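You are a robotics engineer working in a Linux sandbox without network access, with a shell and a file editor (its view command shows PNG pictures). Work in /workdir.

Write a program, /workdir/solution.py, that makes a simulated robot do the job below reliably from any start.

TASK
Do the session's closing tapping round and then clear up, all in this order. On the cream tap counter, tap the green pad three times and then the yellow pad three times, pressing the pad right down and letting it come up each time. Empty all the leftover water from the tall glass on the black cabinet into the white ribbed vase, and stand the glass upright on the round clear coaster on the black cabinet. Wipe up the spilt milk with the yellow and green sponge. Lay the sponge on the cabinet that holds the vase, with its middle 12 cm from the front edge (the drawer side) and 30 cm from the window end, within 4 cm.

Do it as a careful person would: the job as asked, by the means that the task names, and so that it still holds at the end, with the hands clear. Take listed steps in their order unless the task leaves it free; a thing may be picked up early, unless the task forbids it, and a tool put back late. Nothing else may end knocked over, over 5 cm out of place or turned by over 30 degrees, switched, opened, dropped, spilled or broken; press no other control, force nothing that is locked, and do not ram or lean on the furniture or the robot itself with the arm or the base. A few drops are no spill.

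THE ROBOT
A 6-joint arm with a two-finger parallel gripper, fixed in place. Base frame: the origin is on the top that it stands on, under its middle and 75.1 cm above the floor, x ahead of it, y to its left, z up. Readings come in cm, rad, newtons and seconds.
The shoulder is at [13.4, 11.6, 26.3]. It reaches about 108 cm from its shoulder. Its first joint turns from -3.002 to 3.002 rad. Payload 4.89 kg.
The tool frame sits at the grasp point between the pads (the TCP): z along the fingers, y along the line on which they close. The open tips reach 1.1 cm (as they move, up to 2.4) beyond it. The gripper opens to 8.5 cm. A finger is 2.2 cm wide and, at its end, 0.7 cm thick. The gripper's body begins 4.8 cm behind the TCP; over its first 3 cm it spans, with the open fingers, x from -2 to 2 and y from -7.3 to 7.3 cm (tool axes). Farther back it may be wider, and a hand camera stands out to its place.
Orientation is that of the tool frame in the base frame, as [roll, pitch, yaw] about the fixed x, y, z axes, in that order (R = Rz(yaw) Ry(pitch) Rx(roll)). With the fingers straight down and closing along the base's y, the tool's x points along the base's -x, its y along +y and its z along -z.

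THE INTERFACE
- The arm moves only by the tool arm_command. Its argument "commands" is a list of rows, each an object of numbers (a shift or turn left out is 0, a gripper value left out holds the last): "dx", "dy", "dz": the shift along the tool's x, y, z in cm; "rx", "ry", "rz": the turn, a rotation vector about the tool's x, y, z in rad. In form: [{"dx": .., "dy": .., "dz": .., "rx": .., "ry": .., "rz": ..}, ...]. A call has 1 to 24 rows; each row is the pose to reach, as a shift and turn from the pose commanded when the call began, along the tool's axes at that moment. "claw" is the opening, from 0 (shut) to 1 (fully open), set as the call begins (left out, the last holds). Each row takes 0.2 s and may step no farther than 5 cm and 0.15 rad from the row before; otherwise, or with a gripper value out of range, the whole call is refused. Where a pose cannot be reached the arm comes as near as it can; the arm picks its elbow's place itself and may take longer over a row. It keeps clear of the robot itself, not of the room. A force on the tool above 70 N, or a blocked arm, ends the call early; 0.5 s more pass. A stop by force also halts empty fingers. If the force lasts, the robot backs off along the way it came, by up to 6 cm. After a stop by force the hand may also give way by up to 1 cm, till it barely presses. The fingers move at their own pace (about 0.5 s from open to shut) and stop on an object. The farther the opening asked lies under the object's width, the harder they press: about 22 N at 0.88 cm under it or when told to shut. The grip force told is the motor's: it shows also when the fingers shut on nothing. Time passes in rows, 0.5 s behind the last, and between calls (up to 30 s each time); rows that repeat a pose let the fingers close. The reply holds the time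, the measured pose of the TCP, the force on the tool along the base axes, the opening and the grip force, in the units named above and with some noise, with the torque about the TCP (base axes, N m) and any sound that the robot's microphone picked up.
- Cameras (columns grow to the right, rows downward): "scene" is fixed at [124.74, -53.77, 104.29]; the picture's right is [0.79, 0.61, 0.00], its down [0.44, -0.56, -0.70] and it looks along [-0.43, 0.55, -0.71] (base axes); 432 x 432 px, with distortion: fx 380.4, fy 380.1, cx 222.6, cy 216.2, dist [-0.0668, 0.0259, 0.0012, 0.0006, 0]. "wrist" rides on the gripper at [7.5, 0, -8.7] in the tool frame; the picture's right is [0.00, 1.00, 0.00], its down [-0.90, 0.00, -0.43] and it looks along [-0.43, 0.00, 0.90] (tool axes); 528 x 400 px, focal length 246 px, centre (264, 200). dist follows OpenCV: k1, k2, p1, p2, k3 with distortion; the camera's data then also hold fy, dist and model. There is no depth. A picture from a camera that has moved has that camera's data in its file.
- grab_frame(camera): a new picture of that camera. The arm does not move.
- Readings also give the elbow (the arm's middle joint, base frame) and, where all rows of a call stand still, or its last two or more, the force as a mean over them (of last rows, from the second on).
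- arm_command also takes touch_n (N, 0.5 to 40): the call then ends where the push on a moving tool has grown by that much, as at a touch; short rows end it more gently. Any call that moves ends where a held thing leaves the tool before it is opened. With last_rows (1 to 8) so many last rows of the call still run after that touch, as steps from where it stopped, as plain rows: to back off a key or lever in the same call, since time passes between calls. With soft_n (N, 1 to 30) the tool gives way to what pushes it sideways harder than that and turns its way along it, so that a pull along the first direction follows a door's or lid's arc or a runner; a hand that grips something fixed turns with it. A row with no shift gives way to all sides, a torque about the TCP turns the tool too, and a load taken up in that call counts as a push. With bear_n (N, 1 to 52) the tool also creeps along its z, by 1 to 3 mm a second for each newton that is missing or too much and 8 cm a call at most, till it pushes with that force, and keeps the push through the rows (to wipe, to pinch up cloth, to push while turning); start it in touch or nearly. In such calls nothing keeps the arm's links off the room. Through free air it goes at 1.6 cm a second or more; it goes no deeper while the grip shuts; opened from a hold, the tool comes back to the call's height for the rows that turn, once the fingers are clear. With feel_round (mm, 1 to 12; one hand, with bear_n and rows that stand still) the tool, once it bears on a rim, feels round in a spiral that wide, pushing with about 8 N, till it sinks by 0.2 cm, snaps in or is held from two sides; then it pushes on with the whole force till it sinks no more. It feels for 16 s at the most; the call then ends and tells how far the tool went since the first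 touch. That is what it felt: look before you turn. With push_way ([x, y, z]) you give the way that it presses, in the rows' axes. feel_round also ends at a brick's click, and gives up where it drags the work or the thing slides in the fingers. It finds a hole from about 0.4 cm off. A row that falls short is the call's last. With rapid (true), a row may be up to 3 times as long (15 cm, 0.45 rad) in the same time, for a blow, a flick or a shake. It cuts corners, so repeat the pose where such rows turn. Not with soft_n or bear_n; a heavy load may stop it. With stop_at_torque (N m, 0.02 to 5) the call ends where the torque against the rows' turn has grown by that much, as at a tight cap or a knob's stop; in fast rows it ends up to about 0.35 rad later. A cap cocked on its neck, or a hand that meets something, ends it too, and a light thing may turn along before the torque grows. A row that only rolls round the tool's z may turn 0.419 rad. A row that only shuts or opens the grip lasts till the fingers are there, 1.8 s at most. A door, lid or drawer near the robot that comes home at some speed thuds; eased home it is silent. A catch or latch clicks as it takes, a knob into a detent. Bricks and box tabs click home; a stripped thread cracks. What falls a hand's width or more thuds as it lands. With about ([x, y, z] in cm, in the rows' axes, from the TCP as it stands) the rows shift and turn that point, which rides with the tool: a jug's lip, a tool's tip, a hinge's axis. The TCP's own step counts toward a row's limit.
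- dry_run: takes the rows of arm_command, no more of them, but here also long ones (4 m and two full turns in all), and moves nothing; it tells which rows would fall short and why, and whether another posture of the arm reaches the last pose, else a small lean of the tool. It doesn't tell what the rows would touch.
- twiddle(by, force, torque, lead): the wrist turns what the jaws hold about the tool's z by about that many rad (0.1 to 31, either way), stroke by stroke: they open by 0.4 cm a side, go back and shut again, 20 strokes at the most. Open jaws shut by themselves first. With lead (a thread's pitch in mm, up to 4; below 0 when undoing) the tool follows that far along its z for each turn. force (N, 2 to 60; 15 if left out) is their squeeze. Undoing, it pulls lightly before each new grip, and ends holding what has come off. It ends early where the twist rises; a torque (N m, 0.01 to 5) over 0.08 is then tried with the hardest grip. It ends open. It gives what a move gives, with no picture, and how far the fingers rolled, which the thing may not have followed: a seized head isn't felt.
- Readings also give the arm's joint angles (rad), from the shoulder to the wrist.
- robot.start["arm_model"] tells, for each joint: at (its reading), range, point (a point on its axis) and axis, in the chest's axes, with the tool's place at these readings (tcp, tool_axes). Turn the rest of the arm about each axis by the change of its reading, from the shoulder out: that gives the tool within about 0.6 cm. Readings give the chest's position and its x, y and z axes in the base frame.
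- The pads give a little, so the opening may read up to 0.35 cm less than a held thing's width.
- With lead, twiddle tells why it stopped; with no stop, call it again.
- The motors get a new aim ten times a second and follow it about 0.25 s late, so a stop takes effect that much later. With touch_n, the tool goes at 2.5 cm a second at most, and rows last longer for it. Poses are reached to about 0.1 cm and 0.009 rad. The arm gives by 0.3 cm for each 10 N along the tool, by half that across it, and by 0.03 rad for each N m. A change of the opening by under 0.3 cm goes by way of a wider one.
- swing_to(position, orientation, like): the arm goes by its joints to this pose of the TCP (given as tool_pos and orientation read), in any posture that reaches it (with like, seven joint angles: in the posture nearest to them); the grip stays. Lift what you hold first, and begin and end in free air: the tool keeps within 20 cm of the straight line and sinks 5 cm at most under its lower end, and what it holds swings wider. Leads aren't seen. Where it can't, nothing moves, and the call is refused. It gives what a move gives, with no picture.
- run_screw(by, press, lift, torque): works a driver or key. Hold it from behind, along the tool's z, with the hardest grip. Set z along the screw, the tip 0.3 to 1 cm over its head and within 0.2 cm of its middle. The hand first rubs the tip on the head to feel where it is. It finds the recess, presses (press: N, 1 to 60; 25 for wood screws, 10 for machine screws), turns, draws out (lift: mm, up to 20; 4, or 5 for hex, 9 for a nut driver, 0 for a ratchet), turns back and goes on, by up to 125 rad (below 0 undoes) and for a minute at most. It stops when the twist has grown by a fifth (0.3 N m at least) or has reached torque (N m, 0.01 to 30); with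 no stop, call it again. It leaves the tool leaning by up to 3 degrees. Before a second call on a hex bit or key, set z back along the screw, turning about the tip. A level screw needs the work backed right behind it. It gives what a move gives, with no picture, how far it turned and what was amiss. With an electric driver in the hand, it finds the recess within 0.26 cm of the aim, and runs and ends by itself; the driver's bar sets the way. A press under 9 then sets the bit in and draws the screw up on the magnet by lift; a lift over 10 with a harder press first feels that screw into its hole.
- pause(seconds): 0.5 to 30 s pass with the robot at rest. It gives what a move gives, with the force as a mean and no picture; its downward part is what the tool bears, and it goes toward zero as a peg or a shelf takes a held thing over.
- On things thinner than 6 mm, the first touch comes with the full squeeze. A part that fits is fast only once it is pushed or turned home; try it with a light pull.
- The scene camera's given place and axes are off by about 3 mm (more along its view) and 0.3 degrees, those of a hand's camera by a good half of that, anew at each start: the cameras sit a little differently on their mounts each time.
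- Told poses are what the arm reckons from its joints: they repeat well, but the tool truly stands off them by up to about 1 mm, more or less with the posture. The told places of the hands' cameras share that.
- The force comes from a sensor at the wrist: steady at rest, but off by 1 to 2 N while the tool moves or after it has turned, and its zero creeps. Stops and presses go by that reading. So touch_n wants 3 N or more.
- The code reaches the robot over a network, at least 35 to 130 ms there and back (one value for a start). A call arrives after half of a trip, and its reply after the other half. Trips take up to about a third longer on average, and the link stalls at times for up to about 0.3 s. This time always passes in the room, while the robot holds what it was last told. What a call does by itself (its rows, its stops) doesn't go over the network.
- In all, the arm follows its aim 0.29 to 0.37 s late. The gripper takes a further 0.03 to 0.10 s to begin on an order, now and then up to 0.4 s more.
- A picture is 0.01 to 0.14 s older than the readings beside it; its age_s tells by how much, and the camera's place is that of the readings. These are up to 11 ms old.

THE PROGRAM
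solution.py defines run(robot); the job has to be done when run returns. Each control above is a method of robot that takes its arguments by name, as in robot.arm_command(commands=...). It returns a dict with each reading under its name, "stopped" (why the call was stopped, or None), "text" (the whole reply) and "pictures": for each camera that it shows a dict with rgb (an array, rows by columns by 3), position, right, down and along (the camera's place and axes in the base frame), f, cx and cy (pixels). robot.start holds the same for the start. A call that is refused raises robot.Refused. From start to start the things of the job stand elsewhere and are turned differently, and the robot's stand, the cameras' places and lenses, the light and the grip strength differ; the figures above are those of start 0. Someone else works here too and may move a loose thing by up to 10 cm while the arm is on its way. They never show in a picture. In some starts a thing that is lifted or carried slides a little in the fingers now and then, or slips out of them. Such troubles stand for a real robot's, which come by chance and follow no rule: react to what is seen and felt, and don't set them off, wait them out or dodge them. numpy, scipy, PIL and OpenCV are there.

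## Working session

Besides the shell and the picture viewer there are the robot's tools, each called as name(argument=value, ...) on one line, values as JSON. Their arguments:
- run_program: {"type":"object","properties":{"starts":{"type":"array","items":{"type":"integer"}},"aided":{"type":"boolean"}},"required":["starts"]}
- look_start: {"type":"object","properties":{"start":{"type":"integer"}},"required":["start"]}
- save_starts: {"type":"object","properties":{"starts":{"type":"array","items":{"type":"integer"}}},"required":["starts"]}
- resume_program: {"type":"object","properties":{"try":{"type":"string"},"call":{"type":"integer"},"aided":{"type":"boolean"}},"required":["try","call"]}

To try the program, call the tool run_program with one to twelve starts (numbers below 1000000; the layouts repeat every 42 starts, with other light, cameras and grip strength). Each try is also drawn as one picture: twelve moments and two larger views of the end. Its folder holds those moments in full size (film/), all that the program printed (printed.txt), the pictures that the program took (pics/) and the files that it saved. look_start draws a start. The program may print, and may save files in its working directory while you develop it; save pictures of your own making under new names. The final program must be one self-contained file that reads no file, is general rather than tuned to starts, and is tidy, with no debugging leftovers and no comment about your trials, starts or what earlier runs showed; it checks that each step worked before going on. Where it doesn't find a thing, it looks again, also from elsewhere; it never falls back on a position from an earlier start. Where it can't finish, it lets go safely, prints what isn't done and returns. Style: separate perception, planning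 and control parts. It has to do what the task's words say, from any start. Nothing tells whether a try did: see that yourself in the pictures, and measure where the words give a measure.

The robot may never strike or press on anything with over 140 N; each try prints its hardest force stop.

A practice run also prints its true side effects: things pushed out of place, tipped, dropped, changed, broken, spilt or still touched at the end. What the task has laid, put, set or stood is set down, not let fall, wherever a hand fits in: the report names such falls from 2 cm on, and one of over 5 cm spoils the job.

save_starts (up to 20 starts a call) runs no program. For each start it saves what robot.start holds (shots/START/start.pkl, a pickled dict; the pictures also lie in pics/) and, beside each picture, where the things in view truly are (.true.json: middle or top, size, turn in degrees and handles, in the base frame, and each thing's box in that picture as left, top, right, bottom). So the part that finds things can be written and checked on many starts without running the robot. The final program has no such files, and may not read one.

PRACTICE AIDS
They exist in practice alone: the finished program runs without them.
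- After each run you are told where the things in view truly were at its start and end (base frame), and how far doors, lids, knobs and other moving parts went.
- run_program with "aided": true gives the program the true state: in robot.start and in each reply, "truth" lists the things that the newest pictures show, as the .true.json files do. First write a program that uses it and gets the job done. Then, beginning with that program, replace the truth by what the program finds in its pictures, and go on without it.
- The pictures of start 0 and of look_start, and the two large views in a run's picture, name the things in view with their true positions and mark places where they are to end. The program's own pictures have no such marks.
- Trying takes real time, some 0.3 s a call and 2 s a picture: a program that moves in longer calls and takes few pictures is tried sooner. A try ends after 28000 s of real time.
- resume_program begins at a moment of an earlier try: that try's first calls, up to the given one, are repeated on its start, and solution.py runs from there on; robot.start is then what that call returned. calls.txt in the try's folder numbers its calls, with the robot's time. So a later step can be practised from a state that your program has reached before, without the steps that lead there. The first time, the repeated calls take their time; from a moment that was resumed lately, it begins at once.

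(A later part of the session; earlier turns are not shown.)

```bash
cd /workdir; cat src/p0_head.py src/p1_see.py
```

```text
"""Closing round at the black cabinet: tap the counter, empty the glass into the vase,
stand it on the coaster, wipe up the milk and lay the sponge in its place.

Lengths are in cm, angles in rad, forces in N. Poses are 4 x 4 matrices in the base frame;
the geometry helpers work on whole stacks of them at once.

Parts: shapes, geometry, perception, planning, control, the job.
"""
import copy
import itertools
from dataclasses import dataclass, field

import cv2
import numpy as np
from scipy import ndimage
from scipy.sparse.csgraph import dijkstra
from scipy.spatial import KDTree
from scipy.spatial.transform import Rotation

# ======================================================================================
# Shapes of the things and of the furniture
# ======================================================================================

COUNTER_HALF, COUNTER_TOP, PAD_TOP = np.array([11.0, 7.5]), 3.6, 4.9
PAD_PLACES = {"green": (-7.0, -4.0), "yellow": (0.0, -4.0), "red": (7.0, -4.0)}
DIAL_PLACE, DIAL_STEP = (-4.6, 2.8, 0.0), np.radians(12.15)

GLASS_RADIUS, GLASS_BORE, GLASS_HEIGHT = 3.42, 3.2, 15.8
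COASTER_RADIUS, COASTER_HEIGHT, COASTER_FLOOR = 4.55, 0.85, 0.5
VASE_HEIGHT, VASE_MOUTH = 27.2, 4.8
SPONGE_HALF, SPONGE_HEIGHT = np.array([4.7, 3.1]), 3.1

# Boxes as half sides and height, round things as a convex (radius, height) outline.
BOXES = {"counter": (COUNTER_HALF, PAD_TOP), "sponge": (SPONGE_HALF, SPONGE_HEIGHT)}
OUTLINES = {name: np.array(outline, float) for name, outline in {
    "vase": [[0, 0], [4.8, 0], [7.6, 4], [9.7, 8.5], [11.0, 13], [11.3, 17], [10.5, 21], [8.5, 24.5],
             [5.8, 27.3], [0, 27.3]],
    "glass": [[0, 0], [GLASS_RADIUS, 0], [GLASS_RADIUS, GLASS_HEIGHT], [0, GLASS_HEIGHT]],
    "coaster": [[0, 0], [COASTER_RADIUS, 0], [COASTER_RADIUS, COASTER_HEIGHT], [0, COASTER_HEIGHT]]}.items()}

# The cabinet's frame has its origin at the front corner on the window end:
# x runs along the front edge towards the window, y towards the wall.
CABINET_LENGTH, CABINET_DEPTH, CABINET_ROUNDING = 92.0, 53.4, 5.0
CABINET_MIDDLE = np.array([-CABINET_LENGTH / 2, CABINET_DEPTH / 2, 0.0])
PICTURE_CASE = (np.array([-101.0, 47.3, 18.2]), np.array([-13.0, 70.0, 300.0]))

TAPS = 3
SPONGE_GOAL = np.array([-30.0, 12.0, 0.0])


@dataclass
class Layout:
    """Where everything was last seen. What is in the hand or not yet found is missing from `things`."""
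    cabinet: np.ndarray = None
    things: dict = field(default_factory=dict)
    milk: np.ndarray = None
    surveyed: bool = False


class Setback(Exception):
    """A step went wrong in a way that another attempt may mend."""


class Unfinished(Exception):
    """A step of the job cannot be done."""


# ======================================================================================
# Geometry
# ======================================================================================

X, Y, Z = np.eye(3)


def dot(a, b):
    return (a * b).sum(-1)


def norm(v):
    return np.linalg.norm(v, axis=-1)


def unit(v):
    return v / norm(v)[..., None]


def heading(angle):
    angle = np.asarray(angle, float)
    return np.stack([np.cos(angle), np.sin(angle), np.zeros_like(angle)], -1)


def bearing(v):
    return np.arctan2(v[..., 1], v[..., 0])


def wrap(angle, period=2 * np.pi):
    return (angle + period / 2) % period - period / 2


def flat(point):
    return point * [1.0, 1.0, 0.0]


def shift(v):
    v = np.asarray(v, float)
    pose = np.tile(np.eye(4), v.shape[:-1] + (1, 1))
    pose[..., :3, 3] = v
    return pose


def turn(axis, angle):
    """Turn about the x (0), y (1) or z (2) axis."""
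    angle = np.asarray(angle, float)
    pose = np.tile(np.eye(4), angle.shape + (1, 1))
    i, j = (axis + 1) % 3, (axis + 2) % 3
    pose[..., i, i] = pose[..., j, j] = np.cos(angle)
    pose[..., j, i] = np.sin(angle)
    pose[..., i, j] = -np.sin(angle)
    return pose


def stance(point, yaw):
    """Pose of something upright."""
    return shift(point) @ turn(2, yaw)


def pointing(azimuth, pitch, roll=0.0):
    """Tool axes with the fingers `pitch` below the level; roll 0 has the camera underneath."""
    return turn(2, azimuth) @ turn(1, np.pi / 2 + np.asarray(pitch)) @ turn(2, roll)


def origin(pose):
    return pose[..., :3, 3]


def yaw_of(pose):
    return bearing(pose[..., :3, 0])


def inverse(pose):
    return np.linalg.inv(pose)


def placed(pose, points):
    """Points given in the pose's frame, in the frame outside it."""
    points = np.asarray(points, float)
    if points.ndim == 1:
        return pose[..., :3, :3] @ points + origin(pose)
    return points @ np.swapaxes(pose[..., :3, :3], -1, -2) + origin(pose)[..., None, :]


def turn_between(a, b):
    """Rotation vector from pose a to pose b, in a's axes."""
    return Rotation.from_matrix(np.swapaxes(a[..., :3, :3], -1, -2) @ b[..., :3, :3]).as_rotvec()


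def blend(a, b, share):
    """Poses on the straight way from a to b."""
    share = np.asarray(share, float)[..., None]
    pose = shift(origin(a) + share * (origin(b) - origin(a)))
    pose[..., :3, :3] = a[:3, :3] @ Rotation.from_rotvec(share * turn_between(a, b)).as_matrix()
    return pose


def ring(radius, height, count):
    return radius * heading(np.arange(count) * 2 * np.pi / count) + height * Z


def grid(*values):
    """Every combination of the values, as one flat array for each of them."""
    return [axis.ravel() for axis in np.meshgrid(*values, indexing="ij")]


def span(reach, step):
    return step * np.arange(-round(reach / step), round(reach / step) + 1)


def apart(a, b):
    """Distance and angle between two poses."""
    return norm(origin(a) - origin(b)), norm(turn_between(a, b))


# ======================================================================================
# Perception
# ======================================================================================

class Picture:
    """A camera's picture as maps to match against, and the part of it that the robot leaves free."""

    def __init__(self, data):
        self.eye = np.array(data["position"])
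        self.axes = np.array([data["right"], data["down"], data["along"]], np.float32)
        self.focus = np.array([data["f"], data.get("fy", data["f"])], np.float32)
        self.centre = np.array([data["cx"], data["cy"]], np.float32)
        self.distortion = data.get("dist")
        red, green, blue = np.moveaxis(np.log(data["rgb"].astype(np.float32) + 10), -1, 0)
        light = (red + green + blue) / 3
        self.maps = {("light", 0): light, ("edge", 0): self.edge_map(light), ("green", 0): green - red,
                     ("red", 0): red - green, ("yellow", 0): (red + green) / 2 - blue}
        self.free = np.zeros(light.shape, np.uint8)
        self.free[2:-2, 2:-2] = 1

    @staticmethod
    def edge_map(light):
        """Doubled direction of the slope, of length near 1 on any line that stands out of the grain."""
        smooth = cv2.GaussianBlur(light, (0, 0), 0.8)
        slope = cv2.Sobel(smooth, -1, 1, 0) + 1j * cv2.Sobel(smooth, -1, 0, 1)
        doubled = slope ** 2 / (np.abs(slope) ** 2 + (2.0 * np.median(np.abs(slope))) ** 2)
        return np.dstack([doubled.real, doubled.imag]).astype(np.float32)

    def project(self, points):
        """Pixels (column, row) of points in the base frame; what is out of the lens's field lies far off."""
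        local = (points - self.eye).astype(np.float32) @ self.axes.T
        depth = np.maximum(local[..., 2], 1e-3)
        x, y = local[..., 0] / depth, local[..., 1] / depth
        if self.distortion is not None:
            k1, k2, p1, p2, k3 = map(float, self.distortion)
            square = np.minimum(x * x + y * y, 1.5)
            gain = 1 + square * (k1 + square * (k2 + square * k3))
            x, y = (x * gain + 2 * p1 * x * y + p2 * (square + 2 * x * x),
                    y * gain + 2 * p2 * x * y + p1 * (square + 2 * y * y))
        return np.clip(np.stack([x, y], -1) * self.focus + self.centre, -5000, 5000)

    def read(self, name, pixels, blur=0.0):
        """A map at these pixels (a two-dimensional array of them), blurred by about so many pixels."""
        level = 0 if blur < 0.5 else 2 ** (round(2 * np.log2(blur)) / 2)
        if (name, level) not in self.maps:
            self.maps[name, level] = cv2.GaussianBlur(self.maps[name, 0], (0, 0), level)
        return cv2.remap(self.maps[name, level], pixels, None, cv2.INTER_LINEAR, borderMode=cv2.BORDER_REPLICATE)

    def shows(self, pixels):
        return cv2.remap(self.free, pixels, None, cv2.INTER_NEAREST)

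    def without(self, bodies):
        """The picture with these bodies, each a cloud of points, blanked out."""
        picture = copy.copy(self)
        picture.free = self.free.copy()
        for body in bodies:
            ahead = body[(body - self.eye) @ self.axes[2] > 1.0]
            if len(ahead) > 2:
                cv2.fillConvexPoly(picture.free, cv2.convexHull(self.project(ahead).astype(np.int32)), 0)
        return picture

    def without_fingers(self, gap):
        """The hand camera's picture with the fingers and the palm blanked out."""
        rows, columns = np.indices(self.free.shape)
        aside, down = np.abs(columns - self.centre[0]) / self.focus[0], (rows - self.centre[1]) / self.focus[1]
        between, beside = (aside < 0.038 * gap) & (down < 0.64), (aside > 0.25 + 0.05 * gap) & (down < 0.33)
        picture = copy.copy(self)
        picture.free = self.free & ((down < 0.12) | between | beside)
        return picture


@dataclass
class Probes:
    """Pairs of points on a thing. In the map "edge" a line should run from a to b;
    in any other map a should exceed b by `contrast`."""
    name: str
    a: np.ndarray
    b: np.ndarray
    weight: float = 1.0
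    contrast: float = 1.0

    def match(self, picture, poses, blur):
        """For each pose, the agreement (up to `weight`) and how much of that weight was in view."""
        a, b = picture.project(placed(poses, self.a)), picture.project(placed(poses, self.b))
        shown = picture.shows(a) & picture.shows(b)
        if self.name == "edge":
            (x, y), slope = np.moveaxis(b - a, -1, 0), picture.read("edge", (a + b) / 2, blur)
            agreement = ((y * y - x * x) * slope[..., 0] - 2 * x * y * slope[..., 1]) / (x * x + y * y + 1e-6)
        else:
            step = picture.read(self.name, a, blur) - picture.read(self.name, b, blur)
            agreement = np.clip(step / self.contrast, -1, 1)
        return self.weight * np.array([(agreement * shown).mean(-1), shown.mean(-1)])


def lines(points, weight=1.0):
    return Probes("edge", points[..., :-1, :], points[..., 1:, :], weight)


def circle(radius, height, count=32):
    return ring(radius, height, count)[np.arange(count + 1) % count]


def rectangle(half, height, count=6):
    corners = np.c_[np.array([[1, 1], [-1, 1], [-1, -1], [1, -1], [1, 1]]) * half, np.full(5, height)]
    sides = [np.linspace(a, b, count, endpoint=False) for a, b in itertools.pairwise(corners)]
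    return np.vstack(sides + [corners[:1]])


# Each template gives the probes of a thing for a camera at `eye` in the thing's own frame.

def counter_template(eye):
    pads = [Probes(name, np.r_[place, 0] + ring(1.3, PAD_TOP, 6), np.r_[place, 0] + ring(2.9, 4.2, 6), 0.22, contrast)
            for (name, place), contrast in zip(PAD_PLACES.items(), (0.3, 0.6, 0.55))]
    return pads + [lines(rectangle(COUNTER_HALF - 0.3, COUNTER_TOP), 0.34)]


def needle_template(eye):
    needle = np.linspace([0.9, 0, 3.9], [2.3, 0, 3.9], 6)
    return [Probes("red", needle, needle + side * Y, 0.3, 0.6) for side in (-0.5, 0.5)] + [
        Probes("yellow", ring(0.3, 4.0, 8), ring(0.8, 4.0, 8), 0.4, 0.7)]


def sponge_template(eye):
    borders = [Probes("green", *(rectangle(SPONGE_HALF + side * width, SPONGE_HEIGHT, 4)[1:] for side in (-1, 1)),
                      weight, 0.35) for width, weight in ((0.6, 0.5), (0.2, 0.25))]
    return borders + [lines(rectangle(SPONGE_HALF, SPONGE_HEIGHT, 4), 0.25)]


def vase_template(eye):
    return [lines(circle(VASE_MOUTH, VASE_HEIGHT), 0.4),
            Probes("light", ring(VASE_MOUTH + 0.5, VASE_HEIGHT, 24), ring(VASE_MOUTH - 0.8, VASE_HEIGHT, 24), 0.6, 0.6)]


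def glass_sides(eye, lowest, weight):
    graze = np.arccos(np.minimum(GLASS_RADIUS / norm(eye[..., :2]), 1))
    heights = np.linspace(lowest, GLASS_HEIGHT - 0.7, 11)[:, None] * Z
    return [lines(GLASS_RADIUS * heading(bearing(eye) + side * graze)[..., None, :] + heights, weight / 2)
            for side in (-1, 1)]


def glass_template(eye):
    return [lines(circle((GLASS_RADIUS + GLASS_BORE) / 2, GLASS_HEIGHT), 0.56)] + glass_sides(eye, 2.5, 0.44)


def held_glass_template(eye):
    """From so near, the rim shows as a band with two borders."""
    rim = [lines(circle(radius, GLASS_HEIGHT, 48), 0.4) for radius in (GLASS_BORE, GLASS_RADIUS)]
    return rim + glass_sides(eye, 7.0, 0.2)


def coaster_template(eye):
    return [lines(circle(COASTER_RADIUS, 0.6), 0.65),
            Probes("light", ring(COASTER_RADIUS - 0.6, 0.6, 24), ring(COASTER_RADIUS + 0.8, 0.6, 24), 0.35, 0.15)]


def cabinet_corner_template(eye):
    """The dark top against the lighter wall behind it and the window beside it."""
    back = np.linspace([-4, CABINET_DEPTH, 0], [-CABINET_LENGTH, CABINET_DEPTH, 0], 12)
    end = np.linspace([0, 2, 0], [0, CABINET_DEPTH - 4, 0], 8)
    return [Probes("light", edge + 3 * outward, edge - depth * outward, 0.25, 0.8)
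            for edge, outward in ((back, Y), (end, X)) for depth in (4, 12)]


def cabinet_template(eye):
    """The front and back edges, and the outline of the rounded window end."""
    lean = np.arctan2(-eye[..., :1], eye[..., 2:])
    brow = CABINET_ROUNDING * ((np.cos(lean) - 1) * X + (np.sin(lean) - 1) * Z)
    end = brow[..., None, :] + np.linspace(1, CABINET_DEPTH - 4, 17)[:, None] * Y
    along = np.linspace(-6, 6 - CABINET_LENGTH, 25)[:, None] * X
    return [lines(along, 0.4), lines(along + CABINET_DEPTH * Y, 0.2), lines(end, 0.2),
            Probes("light", end + 0.8 * X, end - 0.8 * X, 0.2, 0.5)]


def match(template, pictures, poses, grain):
    """How much speaks for each pose, the agreement of what is in view (up to 1), and how much that is.
    Details finer than `grain` cm are blurred away."""
    total = np.zeros((2, len(poses)))
    for picture in pictures:
        offset = picture.eye - origin(poses)
        eye = (offset[:, None] @ poses[:, :3, :3])[:, 0]
        blur = max(0.7, 0.6 * grain * picture.focus[0] / np.median(norm(offset)))
        total += sum(probes.match(picture, poses, blur) for probes in template(eye))
    return total[0] / np.sqrt(total[1] + 0.2), total[0] / (total[1] + 0.05), total[1]


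@dataclass
class Fit:
    pose: np.ndarray
    support: float
    agreement: float
    shown: float


def fit(template, pictures, pose_of, axes, grain, keep=4, rounds=3):
    """The pose that suits the pictures best. `axes` hold the values to try for each argument of
    `pose_of`; the best few places on that grid are then refined."""
    values = np.array(grid(*axes)).T
    support = np.concatenate([match(template, pictures, pose_of(*part.T), grain)[0]
                              for part in np.array_split(values, len(values) // 6000 + 1)])
    field = support.reshape([len(axis) for axis in axes])
    peaks = np.flatnonzero(field == ndimage.maximum_filter(field, 3))
    best = values[peaks[np.argsort(-support[peaks])[:keep]]]
    steps = np.array(grid(*[[-2, -1, 0, 1, 2] if len(axes) < 4 else [-1, 0, 1]] * len(axes))).T
    steps = steps * [axis[1] - axis[0] for axis in axes]
    for scale in 0.5 ** np.arange(1, rounds + 1):
        values = best[:, None] + scale * steps
        found = np.array(match(template, pictures, pose_of(*values.reshape(-1, len(axes)).T), scale * grain))
        found = found.reshape(3, len(best), -1)
        index = np.arange(len(best)), found[0].argmax(1)
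        best, scores = values[index], found[:, index[0], index[1]]
    winner = scores[0].argmax()
    return Fit(pose_of(*best[winner]), *scores[:, winner])


def sliding(frame, about=np.zeros(3)):
    """`pose_of` for something upright that is shifted from this frame and turned about a point of it."""
    return lambda x, y, yaw=0.0: frame @ stance(about + np.stack([x, y, 0 * x], -1), yaw) @ shift(-about)


def body(name, pose, more=0.6):
    """A cloud of points round a thing."""
    if name in BOXES:
        half, top = BOXES[name]
        return placed(pose, np.vstack([rectangle(half + more, height, 1) for height in (-1.0, top)]))
    return placed(pose, np.vstack([ring(radius + more, height, 16) for radius, height in OUTLINES[name]]))


@dataclass
class Kind:
    """How a thing is searched for: on what grid (cm), how far turned, and the support that proves it."""
    template: object
    grain: float
    turns: float
    proof: float


KINDS = {"vase": Kind(vase_template, 1.0, 0.0, 0.55), "counter": Kind(counter_template, 2.0, np.pi, 0.52),
         "sponge": Kind(sponge_template, 1.5, np.pi / 2, 0.55), "glass": Kind(glass_template, 0.6, 0.0, 0.48),
         "coaster": Kind(coaster_template, 0.6, 0.0, 0.48)}


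class Sight:
    """Finds the things in pictures and keeps the layout up to date."""

    MOVED_AT_MOST = 13.0
    CELL = 0.4

    def __init__(self, layout):
        self.layout = layout

    def uncluttered(self, pictures, sought=None):
        """The pictures with all known things blanked out that could hide or mimic the sought one."""
        bodies = [body(name, pose) for name, pose in self.layout.things.items() if name not in (sought, "coaster")]
        if sought == "coaster" and self.layout.milk is not None:
            bodies.append((self.layout.milk[:, None] + ring(0.8, 0.0, 6)).reshape(-1, 3))
        return [picture.without(bodies) for picture in pictures]

    def search(self, name, pictures, frame, reach):
        kind = KINDS[name]
        axes = [span(side, kind.grain) for side in reach] + ([span(kind.turns, 0.3)] if kind.turns else [])
        return fit(kind.template, self.uncluttered(pictures, name), sliding(frame), axes, kind.grain, 8, 4)

    def find(self, name, pictures):
        """Look for a thing anywhere on the cabinet, or ahead of the robot while that is unknown."""
        if self.layout.cabinet is None:
            found = self.search(name, pictures, shift(70 * X), (60, 100))
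        else:
            found = self.search(name, pictures, self.layout.cabinet @ shift(CABINET_MIDDLE), (43, 24))
        if found.support > KINDS[name].proof * max(1.0, found.shown) ** 0.25:
            self.layout.things[name] = found.pose

    def track(self, name, picture):
        """Measure a thing from near by. Tells whether it was seen; less proof will do where it was expected."""
        last = self.layout.things[name]
        found = self.search(name, [picture], last, [self.MOVED_AT_MOST] * 2)
        seen = found.support > KINDS[name].proof * (0.7 if apart(found.pose, last)[0] < 1.5 else 1.0)
        if seen:
            self.layout.things[name] = found.pose
        return seen

    def notice_moves(self, picture):
        """Update those things that a picture from afar plainly shows in a new place."""
        for name, last in list(self.layout.things.items()):
            here = self.search(name, [picture], last, (1.5, 1.5))
            if here.shown > 0.6 and here.agreement < 0.6 * KINDS[name].proof:
                there = self.search(name, [picture], last, [self.MOVED_AT_MOST] * 2)
                if there.support > KINDS[name].proof:
                    self.layout.things[name] = there.pose

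    # ---- the cabinet ----

    def find_cabinet(self, scene):
        """Place the cabinet roughly by its far corner."""
        found = fit(cabinet_corner_template, self.uncluttered([scene]),
                    lambda yaw, x, y: turn(2, yaw) @ shift(x[..., None] * X + y[..., None] * Y),
                    [span(1.5, 0.05), np.arange(80.0, 170.0, 3.0), np.arange(-50.0, 10.0, 3.0)], 3.0, 6, 2)
        if found.agreement > 0.7:
            self.layout.cabinet = found.pose

    def measure_cabinet(self, pictures):
        found = fit(cabinet_template, self.uncluttered(pictures), sliding(self.layout.cabinet, CABINET_MIDDLE),
                    [span(6, 1), span(5, 1), span(0.12, 0.015)], 1.0)
        self.layout.cabinet = found.pose if found.agreement > 0.35 else None

    # ---- the counter's dial ----

    def needle(self, picture):
        """The needle's direction on the counter, or None where it can't be read."""
        dial = self.layout.things["counter"] @ shift(DIAL_PLACE)
        found = fit(needle_template, [picture], sliding(dial), [span(0.8, 0.2)] * 2 + [span(np.pi, 0.1)], 0.2)
        return yaw_of(inverse(dial) @ found.pose) if found.support > 0.5 else None

    # ---- the glass in the hand ----

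    @staticmethod
    def gripped_glass(picture, expected):
        """The pose that the glass seems to have while it still stands between the fingers, or None."""
        found = fit(held_glass_template, [picture], lambda x, y, z: expected @ shift(np.stack([x, y, z], -1)),
                    [span(1.5, 0.25), span(0.75, 0.25), span(1.0, 0.25)], 0.25, 4, 4)
        return found.pose if found.support > 0.35 else None

    @staticmethod
    def slipped_glass(picture, expected, height):
        """The same after it may have slid or tipped between the pads, which hold it at this height."""
        def pose_of(x, z, tip=0.0):
            return expected @ shift(height * Z) @ turn(1, tip) @ shift(x[..., None] * X + (z - height)[..., None] * Z)

        slides = [span(0.75, 0.25), np.arange(-3.5, 1.1, 0.25)]
        slid, tipped = (fit(held_glass_template, [picture], pose_of, axes, 0.25, 4, 4)
                        for axes in (slides, slides + [span(0.3, 0.04)]))
        found = tipped if tipped.support > slid.support + 0.1 else slid
        return found.pose if found.support > 0.35 else None

    # ---- the sponge ----

    def sponge_clings(self, picture, lift):
        """Whether the sponge has come up with the open hand, which has risen from it by `lift`."""
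        lying = self.layout.things["sponge"]
        found = fit(sponge_template, [picture], lambda x, y, z, yaw: lying @ stance(np.stack([x, y, z], -1), yaw),
                    [span(3.0, 1.0), span(3.0, 1.0), np.linspace(0, lift, 5), span(0.45, 0.15)], 1.0)
        return found.support > 0.35 and found.pose[2, 3] > lift / 2

    # ---- the milk ----

    def whiteness(self, pictures):
        """Cells of the cabinet's top, and how much lighter than their surroundings most views show them."""
        x, y = np.meshgrid(np.arange(6 - CABINET_LENGTH, -6, self.CELL), np.arange(2, CABINET_DEPTH - 2, self.CELL))
        cells = placed(self.layout.cabinet, np.stack([x, y, 0 * x], -1))
        window, layers = int(15 / self.CELL), []
        for picture in self.uncluttered(pictures):
            pixels = picture.project(cells)
            light = np.ma.masked_where(picture.shows(pixels) == 0, picture.read("light", pixels, 1.0))
            if light.count():
                ground = ndimage.grey_opening(light.filled(light.max()), window)
                layers.append(light - np.maximum(ground, np.ma.median(light)))
        return cells, np.ma.median(np.ma.array(layers), 0) if layers else np.ma.masked_all(x.shape)

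    @staticmethod
    def border(patch):
        return ndimage.binary_dilation(patch, iterations=5) & ~ndimage.binary_dilation(patch, iterations=2)

    def find_milk(self, pictures):
        """The spill is the light patch that stands out most sharply from its border."""
        cells, white = self.whiteness(pictures)
        labels, count = ndimage.label(ndimage.binary_opening(white.filled(0) > 0.45, iterations=2))
        sharpest = 0.4
        for patch in (labels == label for label in range(1, count + 1)):
            step = np.median(white.filled(0)[patch]) - np.percentile(white.filled(0.6)[self.border(patch)], 70)
            if patch.sum() * self.CELL ** 2 > 8 and step > sharpest:
                sharpest, self.layout.milk = step, cells[patch]

    def milk_left(self, pictures):
        """Cells at or beside the spill that still look milky, or None where it isn't all in view."""
        cells, white = self.whiteness(pictures)
        near = KDTree(self.layout.milk).query(cells)[0] < 2.0
        if white[near].count() < 0.95 * near.sum():
            return None
        clean = np.median(white[ndimage.binary_dilation(near, iterations=6)].compressed())
        return cells[near & (white.filled(0) > clean + 0.45)]
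```

```bash
cd /workdir; cat src/p2_plan.py
```

```text
# ======================================================================================
# Planning
# ======================================================================================

class Kinematics:
    """Closed-form model of the arm in the posture that it starts in (elbow up)."""

    def __init__(self, start):
        model = start["arm_model"]
        used = [0, 1, 3, 4, 5, 6]
        points = np.array(model["point"])[used]
        self.low, self.high = np.array(model["range"])[used].T
        self.shoulder = np.array(start["chest position"]) + points[0]
        across = np.array(model["axis"][1])
        self.upper = norm(np.cross(points[2] - points[1], across))
        self.fore = norm(np.cross(points[3] - points[2], across))
        self.offset = dot(points[4] - points[0], across)
        fingers = np.array(model["tool_axes"])[:, 2]
        self.knuckle = norm(np.cross(np.array(model["tcp"]) - points[4], fingers))
        self.hand = dot(np.array(model["tcp"]) - points[4], fingers)

    def solve(self, pose):
        """Joint angles, and the slack (about cm) to the arm's limits: below 0 it is out of reach."""
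        side, fingers = pose[..., :3, 0], pose[..., :3, 2]
        wrist = origin(pose) - self.hand * fingers - self.shoulder
        radius = norm(wrist[..., :2])
        swing = bearing(wrist) - np.arcsin(np.minimum(1.0, self.offset / radius))
        out, across = heading(swing), heading(swing + np.pi / 2)
        lean = np.arctan2(-fingers[..., 2], dot(fingers, out))
        knuckle = np.sin(lean)[..., None] * out + np.cos(lean)[..., None] * Z
        end = wrist - self.knuckle * knuckle
        ahead, up = dot(end, out), end[..., 2]
        span = np.hypot(ahead, up)
        bend = (span ** 2 - self.upper ** 2 - self.fore ** 2) / (2 * self.upper * self.fore)
        elbow = np.arccos(np.clip(bend, -1, 1))
        lift = np.arctan2(ahead, up) - np.arctan2(self.fore * np.sin(elbow),
                                                  self.upper + self.fore * np.cos(elbow))
        middle = (self.low[3] + self.high[3]) / 2
        joints = np.stack([swing, lift, elbow, middle + wrap(lift + elbow + np.pi / 2 - lean - middle),
                           np.arccos(np.clip(dot(fingers, across), -1, 1)),
                           np.arctan2(dot(side, np.cross(knuckle, fingers)), -dot(side, knuckle))], -1)
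        slack = np.minimum.reduce([20 * np.minimum(joints - self.low + [0, 0, 1, 0, 0, 0],
                                                   self.high - joints).min(-1),
                                   3 * (self.upper + self.fore - span),
                                   20 * (np.sin(joints[..., 4]) - 0.15), radius - self.offset - 2])
        return joints, slack

    def links(self, joints):
        """Elbow, forearm's end and wrist, and the directions across the arm, of the knuckle and fingers."""
        out, across = heading(joints[..., 0]), heading(joints[..., 0] + np.pi / 2)

        def leaning(angle):
            return np.sin(angle)[..., None] * out + np.cos(angle)[..., None] * Z

        fore = joints[..., 1] + joints[..., 2]
        lean = fore - joints[..., 3] + np.pi / 2
        elbow = self.shoulder + self.upper * leaning(joints[..., 1])
        end = elbow + self.fore * leaning(fore)
        knuckle = leaning(lean)
        fingers = np.cos(joints[..., 4:5]) * across + np.sin(joints[..., 4:5]) * leaning(lean + np.pi / 2)
        return elbow, end, end + self.offset * across + self.knuckle * knuckle, across, knuckle, fingers

    def pose(self, joints):
        _, _, wrist, _, knuckle, fingers = self.links(joints)
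        side = -np.cos(joints[..., 5:]) * knuckle + np.sin(joints[..., 5:]) * np.cross(knuckle, fingers)
        pose = shift(wrist + self.hand * fingers)
        pose[..., :3, :3] = np.stack([side, np.cross(fingers, side), fingers], -1)
        return pose

    def spheres(self, joints):
        """Centres and radii of spheres that cover the upper arm, the forearm and the wrist."""
        elbow, end, wrist, across, knuckle, fingers = self.links(joints)
        upper = [(self.shoulder + share * (elbow - self.shoulder) + 14 * across, 5.6)
                 for share in np.arange(0, 1, 0.2)] + [(elbow + reach * across, 6.5) for reach in (12, 17.8)]
        fore = [(elbow + across, 6.0)] + [(elbow + share * (end - elbow) + across, 4.4)
                                          for share in np.arange(0.2, 0.9, 0.2)]
        housing = [(end - across, 6.0), (end + 6 * across, 5.5), (wrist - 11.5 * knuckle, 5.2),
                   (wrist - 5 * knuckle, 4.4), (wrist - 1.5 * fingers, 4.9)]
        return [(np.stack([centre for centre, _ in group], -2), np.array([radius for _, radius in group]))
                for group in (upper, fore, housing)]


# Spheres (x, y, z, radius) in the tool frame.
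HAND = np.array([[0, 0, -20, 4.4], [0, 0, -16, 4.3], [0, 0, -12, 4.2], [0, 0, -9, 3.9],
                 [-4.3, 0, -9.7, 2.9], [8.2, 0, -10, 2.6], [5, 0, -11.5, 1.5]]
                + [[0, side * y, z, radius] for side in (1, -1)
                   for y, z, radius in ((4.9, -6.3, 2.4), (4.9, -3.2, 1.8))])
FINGERTIPS = np.array([[0, 4.3, 0, 1.4], [0, -4.3, 0, 1.4]])
# The same for what is held, in its own frame.
LOADS = {"glass": np.vstack([[[0, 0, z, GLASS_RADIUS] for z in (3.4, 6.4, 9.4, 12.4)]]
                            + [np.c_[ring(GLASS_RADIUS, z, 12), np.zeros(12)] for z in (0, GLASS_HEIGHT)]),
         "sponge": np.array([[x, y, 1.6, 1.8] for x in (-3, 0, 3) for y in (-1.6, 1.6)])}
# The robot's stand, and the column that carries its shoulder.
STAND = (np.array([-25.0, -26.0, 0.0]), np.array([16.0, 15.0, 10.5]))
COLUMN = np.array([[0, 0], [7.0, 0], [7.0, 33.0], [0, 33.0]])

# How much nearer than measured the wall may be.
WALL_DOUBT = 0.6

CAMERA_PLACE, CAMERA_TILT = np.array([7.5, 0.0, -8.7]), np.radians(25.5)
SHUT_TIP, SPONGE_GRIP_HEIGHT = 2.4, 2.8

# Height and pitch (degrees) of the grips on the glass, and how much each is liked.
GLASS_GRIPS = ((9.5, 24, 1.0), (9.5, 18, 0.9), (10.5, 24, 0.6), (10.5, 18, 0.5), (11.5, 24, 0.2), (12.0, 30, 0.0))
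# Ways of the hand to a standing glass, and of the glass to its place: from above, or in under the picture.
REACH_IN = np.array([[-12, 0, 8], [-7, 0, 1], [-5.5, 0, 0], [0, 0, 0]])
CARRY_IN = np.array([[[-17, 0, 8], [-12, 0, 7.0], [-4, 0, 5.0], [0, 0, 3.0]],
                     [[-17, 0, 8], [-10, 0, 3.5], [-6, 0, 1.7], [0, 0, 1.7]]])


def box_distance(points, low, high):
    beyond = np.maximum(low - points, points - high)
    return norm(np.maximum(beyond, 0)) + np.minimum(beyond.max(-1), 0)


def round_distance(points, outline):
    """Distance to a round, convex body on the z axis with this (radius, height) outline."""
    section = np.stack([norm(points[..., :2]), points[..., 2]], -1)
    normals = unit(np.diff(outline, axis=0)[:, ::-1] * [1, -1])
    return (section @ normals.T - dot(normals, outline[:-1])).max(-1)


def carried(name, grip):
    """A held thing's spheres in the tool frame; `grip` is the tool's pose in the thing's frame."""
    return np.c_[placed(inverse(grip), LOADS[name][:, :3]), LOADS[name][:, 3]]


def densely(corners):
    """A polyline with two more points on each of its legs."""
    return np.vstack([np.linspace(a, b, 3, endpoint=False) for a, b in itertools.pairwise(corners)] + [corners[-1:]])


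class Planner:
    """Chooses grips, viewpoints and ways that keep the arm clear of the room."""

    SIDES = np.radians(np.arange(-30.0, 146.0, 5.0))

    def __init__(self, kinematics, layout):
        self.arm, self.layout = kinematics, layout
        self.random = np.random.default_rng(0)

    def place_of(self, name):
        return origin(self.layout.things[name])

    # ---- clearance ----

    def robot_bodies(self, pose):
        """Clouds of points round the arm and the hand, to blank them out of a picture."""
        hand = np.vstack([HAND, FINGERTIPS])
        groups = self.arm.spheres(self.arm.solve(pose)[0]) + [(placed(pose, hand[:, :3]), hand[:, 3])]
        ball = unit(np.array([corner for corner in itertools.product((-1.0, 0.0, 1.0), repeat=3) if any(corner)]))
        return [centre + (radius + 0.8) * ball for group in groups for centre, radius in zip(*group)]

    def distance(self, points, ignore=()):
        """Distance of points to the walls and to the things, the cabinet's top left aside."""
        local = placed(inverse(self.layout.cabinet), points)
        walls = np.minimum(CABINET_DEPTH - local[..., 1], box_distance(local, *PICTURE_CASE)) - WALL_DOUBT
        found = [walls, 1.0 - local[..., 0], box_distance(points, *STAND),
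                 round_distance(points - flat(self.arm.shoulder), COLUMN)]
        if not self.layout.surveyed:
            height = GLASS_HEIGHT if "vase" in self.layout.things else VASE_HEIGHT
            found.append(box_distance(local, -CABINET_LENGTH * X, CABINET_DEPTH * Y + height * Z))
        for name, pose in self.layout.things.items():
            if name not in ignore:
                inside = placed(inverse(pose), points)
                if name in BOXES:
                    half, top = BOXES[name]
                    found.append(box_distance(inside, np.r_[-half, -9], np.r_[half, top]))
                else:
                    found.append(round_distance(inside, OUTLINES[name]))
        return np.minimum.reduce(found)

    def margin(self, pose, load=None, ignore=(), low=False):
        """Least room (cm) that the arm, the hand and its load have in each pose.

        `load` holds spheres in the tool frame; it is kept over the cabinet in case it should slip. The hand
        may come near the things in `ignore`, and with `low` the fingers and the load may come down to the top.
        """
        joints, slack = self.arm.solve(pose)
        (upper, upper_r), (fore, fore_r), (housing, housing_r) = self.arm.spheres(joints)
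        tips = FINGERTIPS if load is None else np.vstack([FINGERTIPS, load])
        hand, hand_r = placed(pose, np.vstack([HAND, tips])[:, :3]), np.r_[HAND[:, 3], tips[:, 3]]
        links, links_r = np.concatenate([upper[..., 1:, :], fore, housing], -2), np.r_[upper_r[1:], fore_r, housing_r]
        grounded = len(HAND) if low else len(hand_r)

        def between(a, a_r, b, b_r):
            return (norm(a[..., :, None, :] - b[..., None, :, :]) - a_r[:, None] - b_r).min((-1, -2))

        inboard = placed(inverse(self.layout.cabinet), origin(pose)[..., None, :])[..., 0, 1]
        return np.minimum.reduce([
            slack if load is None else np.minimum(slack, inboard / 2 - 1),
            (np.minimum(self.distance(links), links[..., 2]) - links_r).min(-1),
            (self.distance(hand, ignore) - hand_r).min(-1),
            (hand[..., :grounded, 2] - hand_r[:grounded]).min(-1),
            between(housing, housing_r, upper, upper_r) + 2.0,
            between(hand, hand_r, upper, upper_r),
            between(hand[..., 2:, :], hand_r[2:], fore, fore_r) + 1.0])

    def path_margin(self, poses, *args, **kwargs):
        """Least margin along ways (first axis); a jump of the joints spoils a way."""
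        jump = np.abs(np.diff(self.arm.solve(poses)[0], axis=0)).max((0, -1)) > 1.2
        return self.margin(poses, *args, **kwargs).min(0) - 100 * jump

    # ---- ways ----

    def connect(self, start, goal, pose_of, weights, spread, load, ignore=(), low=False):
        """Poses from start to goal, by a lazily checked roadmap in the space that pose_of maps."""
        def margin(values):
            return self.margin(pose_of(values), load, ignore, low)

        def between(a, b):
            return np.linspace(a, b, int(norm((b - a) * weights) / 1.5) + 3)

        ends = np.array([start, goal])
        end_margin = margin(ends)
        for wanted in (3.0, 1.5, 0.5):
            def clear(values):
                near_ends = end_margin - 0.4 + 0.15 * np.maximum(norm((values[:, None] - ends) * weights) - 4, 0)
                return margin(values) >= np.minimum(wanted, near_ends.min(1))

            share = np.clip(self.random.uniform(-0.4, 1.4, (500, 1)), 0, 1)
            scatter = self.random.normal(size=(500, len(start))) * self.random.uniform(0.1, 1.3, (500, 1))
            samples = start + share * (goal - start) + scatter * spread
            nodes = np.vstack([ends, samples[clear(samples)][:150]])
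            cost = norm((nodes[:, None] - nodes) * weights) + 6.0
            checked = set()
            for _ in range(250):
                length, before = dijkstra(cost, indices=1, return_predecessors=True)
                if length[0] > 1e5:
                    break
                chain = [0]
                while chain[-1] != 1:
                    chain.append(before[chain[-1]])
                edges = list(zip(chain, chain[1:]))
                for a, b in edges:
                    if (a, b) not in checked and not clear(between(nodes[a], nodes[b])).all():
                        cost[a, b] = cost[b, a] = 1e6
                        break
                    checked.add((a, b))
                else:
                    return [pose_of(between(nodes[a], nodes[b])) for a, b in edges]
        raise Setback("there is no clear way for the arm")

    def free_way(self, start, goal, load=None):
        """Legs of a way on which the hand may turn as it likes."""
        return self.connect(self.arm.solve(start)[0], self.arm.solve(goal)[0], self.arm.pose,
                            np.array([60, 60, 45, 25, 25, 10]), np.array([0.3, 0.3, 0.3, 0.4, 0.4, 0.4]), load)

    def upright_way(self, start, goal, grip, load):
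        """Legs of a way on which the held thing stays upright; start and goal are its poses."""
        def values(pose):
            return np.r_[origin(pose), facing + wrap(yaw_of(pose) - facing)]

        facing = yaw_of(self.layout.cabinet) + np.pi / 4
        return self.connect(values(start), values(goal), lambda v: stance(v[..., :3], v[..., 3]) @ grip,
                            np.array([1, 1, 1, 20]), np.array([9, 9, 9, 0.4]), load)

    @staticmethod
    def require(margin, what):
        if margin < 0:
            raise Setback(f"there is no room to {what}")

    # ---- the counter ----

    def tap_way(self, colour):
        """Tool poses over a pad: one that shows the counter, and one with the shut tips just above it."""
        offsets = span(np.pi, np.pi / 12)
        pad = self.layout.things["counter"] @ shift(np.r_[PAD_PLACES[colour], PAD_TOP + SHUT_TIP])
        ways = pad @ shift(np.array([4.8, 0.5, -1.0])[:, None, None] * Z) @ pointing(offsets - np.pi / 2, np.pi / 2)
        margin = self.path_margin(ways, ignore=("counter",))
        best = (np.minimum(margin, 2.5) - 0.8 * np.abs(offsets)).argmax()
        self.require(margin[best], f"reach the {colour} pad")
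        return ways[:2, best]

    # ---- the glass ----

    def side_ways(self, spot, steps):
        """Poses of an upright glass at these steps (first axis) from a spot, for each side (second axis)."""
        return stance(spot, yaw_of(self.layout.cabinet) + self.SIDES) @ shift(steps[:, None])

    def side_liking(self, margin):
        """Ample margin comes first, and then facing the wall at a slant, away from the window's glare."""
        return np.minimum(margin, 4.0) - 0.6 * np.abs(self.SIDES - 1.3)

    def reach_margin(self, spot, grip):
        return self.path_margin(self.side_ways(spot, densely(REACH_IN)) @ grip, ignore=("glass",))

    def glass_grip(self, to_pour):
        """Tool poses for reaching the glass, with a grip that also serves at the vase and at the coaster."""
        glass, choices = self.place_of("glass"), []
        for height, pitch, liking in GLASS_GRIPS:
            grip = shift([0, 0, height]) @ pointing(0.0, np.radians(pitch), np.pi)
            margin = self.reach_margin(glass, grip)
            side = self.side_liking(margin).argmax()
            least = min(margin[side], self.reach_margin(self.place_of("coaster"), grip).max(),
                        self.pour(grip)[1] + 0.5 if to_pour else 2.0, 2.0)
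            choices.append((least + liking, least, self.side_ways(glass, REACH_IN)[:, side] @ grip))
            if least >= 2.0:
                break
        _, least, way = max(choices, key=lambda choice: choice[0])
        self.require(least, "grip the glass")
        return way

    def glass_way(self, spot, grip):
        """Poses that bring the held glass over a spot from a side where the hand can also draw back."""
        hand, choices = self.reach_margin(spot, grip), []
        for steps in CARRY_IN:
            margin = self.path_margin(self.side_ways(spot, densely(steps)) @ grip, carried("glass", grip))
            liking = self.side_liking(hand) + 2 * np.minimum(margin, 2.0)
            side = liking.argmax()
            choices.append((liking[side], min(hand[side], margin[side]), self.side_ways(spot, steps)[:, side]))
        _, least, way = max(choices, key=lambda choice: choice[0])
        self.require(least, "set the glass down")
        return way

    def pour_poses(self, tilt, way, first, last, rise, short):
        """Poses of the glass while it tips towards `way`, with its lip over the vase's mouth.

        The lip lies at the angle `first` from the fingers' direction when the water starts and at
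        `last` in the end; it is `rise` over the mouth and `short` nearer to the robot.
        """
        tilt, vase = tilt[:, None], self.place_of("vase")
        degrees = np.degrees(tilt)
        inward = unit(flat(self.arm.shoulder - vase))
        away = np.interp(degrees, [0, 20, 35, 48], [1.25, 0.72, 0.28, 0])[..., None]
        height = VASE_HEIGHT + rise + np.interp(degrees, [0, 48, 62, 80], [3.5, 2.0, 0.8, 0])
        lip = (vase - 1.6 * heading(way) + short[:, None] * inward + height[..., None] * Z
               + away * (12 * inward - 5 * heading(way)))
        spin = first + (last - first) * np.interp(degrees, [48, 115], [0, 1])
        return stance(lip, way) @ turn(1, tilt) @ shift([-GLASS_RADIUS, 0, -GLASS_HEIGHT]) @ turn(2, -spin)

    def pour(self, grip):
        """The glass's pose at each degree of tilt, and the margin, of the best way to pour."""
        way, first, change, rise, short = grid(
            yaw_of(self.layout.cabinet) + np.radians([70, 85, 100, 110, 120]), np.radians([50, 60, 70, 80, 90]),
            np.radians([-25, -12, 0, 12]), [3.2, 4.2], [0.0, 0.8, 1.6])
        values = np.array([way, first, first + change, rise, short])
        poses = self.pour_poses(np.radians([0, 25, 48, 65, 85, 100, 115]), *values)
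        margin = self.path_margin(poses @ grip, carried("glass", grip), ("glass",))
        liking = np.minimum(margin, 1.6) - 0.35 * short - 0.15 * rise - 0.5 * np.abs(first + change / 3 - np.pi / 2)
        best = liking.argmax()
        return self.pour_poses(np.radians(np.arange(116.0)), *values[:, [best]])[:, 0], margin[best]

    def pour_way(self, grip):
        way, margin = self.pour(grip)
        self.require(margin, "pour")
        return way

    # ---- the sponge ----

    def sponge_yaws(self, spot):
        """All yaws, and a small cost for each that grows as it turns from pointing away from the robot."""
        offsets = np.radians(np.arange(-180.0, 180.0, 10.0))
        return bearing(spot - self.arm.shoulder) + offsets, 0.3 * np.abs(offsets)

    def sponge_margin(self, poses, grip):
        """Margin for working with the held sponge in these poses and for lifting it from them."""
        lifted = np.array([poses, shift(5 * Z) @ poses])
        return self.margin(lifted @ grip, carried("sponge", grip), ("sponge",), low=True).min(0)

    def sponge_place(self, spots, cost, grips):
        """The best pose for the sponge on one of these spots, and the margin that these grips have there."""
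        yaws, turning = self.sponge_yaws(spots.mean(0))
        poses = stance(spots[:, None], yaws)
        margin = np.minimum.reduce([self.sponge_margin(poses, grip) for grip in grips])
        best = np.unravel_index((np.minimum(margin, 2.5) - turning - cost[:, None]).argmax(), margin.shape)
        return poses[best], margin[best]

    def sponge_rest(self, grip):
        """The sponge's place, or a little beside it where room is short."""
        asides = np.vstack([np.zeros(3), ring(1.8, 0.0, 6)])
        return self.sponge_place(placed(self.layout.cabinet, SPONGE_GOAL + asides), norm(asides), [grip])

    def sponge_stopover(self, grip):
        """A dry spot near the milk, where the sponge can be put down and taken anew by its middle."""
        x, y = grid(np.arange(-66.0, -20.0, 4.0), np.arange(10.0, 36.0, 4.0))
        spots = placed(self.layout.cabinet, np.c_[x, y, 0 * x])
        dry = KDTree(self.layout.milk).query(spots)[0]
        square = shift(SPONGE_GRIP_HEIGHT * Z) @ pointing(0.0, 1.2, np.pi)
        return self.sponge_place(spots[dry > 7.5], 0.05 * dry[dry > 7.5], [grip, square])

    def sponge_grip(self):
        """Tool poses for picking the sponge, the grip once the fingers have squared it, and whether it is
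        fit for wiping. Far out the hand has to lean and may have to take the sponge askew or by its end."""
        flip, along, skew, side, pitch, roll = grid(
            [0, np.pi], [0, -1.2, -2.4], np.radians([0, -5, 5, -10, 10, -20, 20, -30, 30]),
            np.radians([0, -8, 8, -15, 15]), np.radians([90, 78, 68, 58, 48, 40]), [0, np.pi])
        hold = shift(along[:, None] * X + (SPONGE_GRIP_HEIGHT + 1.6 * np.abs(np.sin(side)))[:, None] * Z)
        picks = (self.layout.things["sponge"] @ turn(2, flip) @ hold @ turn(2, skew) @ turn(0, side)
                 @ pointing(0.0, pitch, roll))
        ways = shift(np.array([6.0, 0.0])[:, None, None] * Z) @ picks
        margin = self.path_margin(ways, None, ("sponge",), True)
        firm = (np.abs(skew) < 0.2) & (side == 0) & (along > -1.5)
        liking = (np.interp(margin, [0.0, 1.2, 2.5], [0.0, 1.6, 2.1]) + 0.5 * firm + 0.2 * along
                  - 2.0 * np.abs(skew) - 10.0 * skew ** 2 - 4.0 * np.abs(side) - 0.8 * np.abs(pitch - 1.2))
        tried = set()
        for k in np.argsort(-liking):
            if margin[k] > 0.3 and (along[k], pitch[k], roll[k]) not in tried:
                grip = hold[k] @ pointing(0.0, pitch[k], roll[k])
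                if self.sponge_rest(grip)[1] > 1.0:
                    return ways[:, k], grip, firm[k]
                tried.add((along[k], pitch[k], roll[k]))
        raise Setback("there is no room to grip the sponge")

    def strokes(self, grip):
        """For each of several overlapping lanes across the milk, the sponge's poses there and back."""
        middle = self.layout.milk.mean(0)
        yaws, cost = self.sponge_yaws(middle)
        frames = stance(middle, yaws)
        milk = placed(inverse(frames), self.layout.milk)
        low, high = milk.min(1) - 1.5 * X, milk.max(1) + 1.5 * X
        corners = np.array([np.where([x, y, True], low, high) for x in (True, False) for y in (True, False)])
        margin = self.sponge_margin(frames @ shift(corners), grip).min(0)
        best = (np.minimum(margin, 2.5) - cost).argmax()
        self.require(margin[best], "wipe")
        low, high = low[best], high[best]
        lanes = np.linspace(low[1], high[1], int((high[1] - low[1]) / 2.5) + 2)
        return frames[best] @ shift([[[x, y, 0] for x in (low[0], high[0], low[0])] for y in lanes])

    # ---- viewpoints ----

    def viewpoint(self, target, distance, elevation, azimuth, load, off_axis):
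        """Tool pose, camera on top, that shows the target from about that side.
        In the picture it is to lie by the two angles `off_axis` beside and above the middle."""
        extra, steeper, aside = grid([0, 4, 8, 14, 22], [0, -0.15, 0.15, -0.3, -0.5], span(1.6, 0.2))
        rise, side = elevation + steeper, azimuth + aside
        poses = (shift(target) @ pointing(side, rise, np.pi) @ shift(-(distance + extra)[:, None] * Z)
                 @ turn(0, off_axis[0]) @ turn(1, CAMERA_TILT - off_axis[1]) @ shift(-CAMERA_PLACE))
        margin = self.margin(poses, load)
        best = (np.minimum(margin, 3.0) - 0.06 * extra - 1.5 * np.abs(steeper) - 0.6 * np.abs(aside)).argmax()
        return poses[best] if margin[best] > 1.0 else None

    def upright_viewpoint(self, target, distance, azimuth, grip):
        """Pose of the held glass, upright, from which the camera shows the target through its mouth."""
        extra, rise, aside = grid([0, 5, 10], [0.4, 0.55, 0.7], span(1.6, 0.2))
        back = (0.7 * distance + extra)[:, None]
        poses = stance(target, azimuth + aside) @ shift(back * (rise[:, None] * Z - X))
        margin = self.margin(poses @ grip, carried("glass", grip))
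        best = (np.minimum(margin, 3.0) - 0.06 * extra - rise - 0.6 * np.abs(aside)).argmax()
        return poses[best] if margin[best] > 1.0 else None
```

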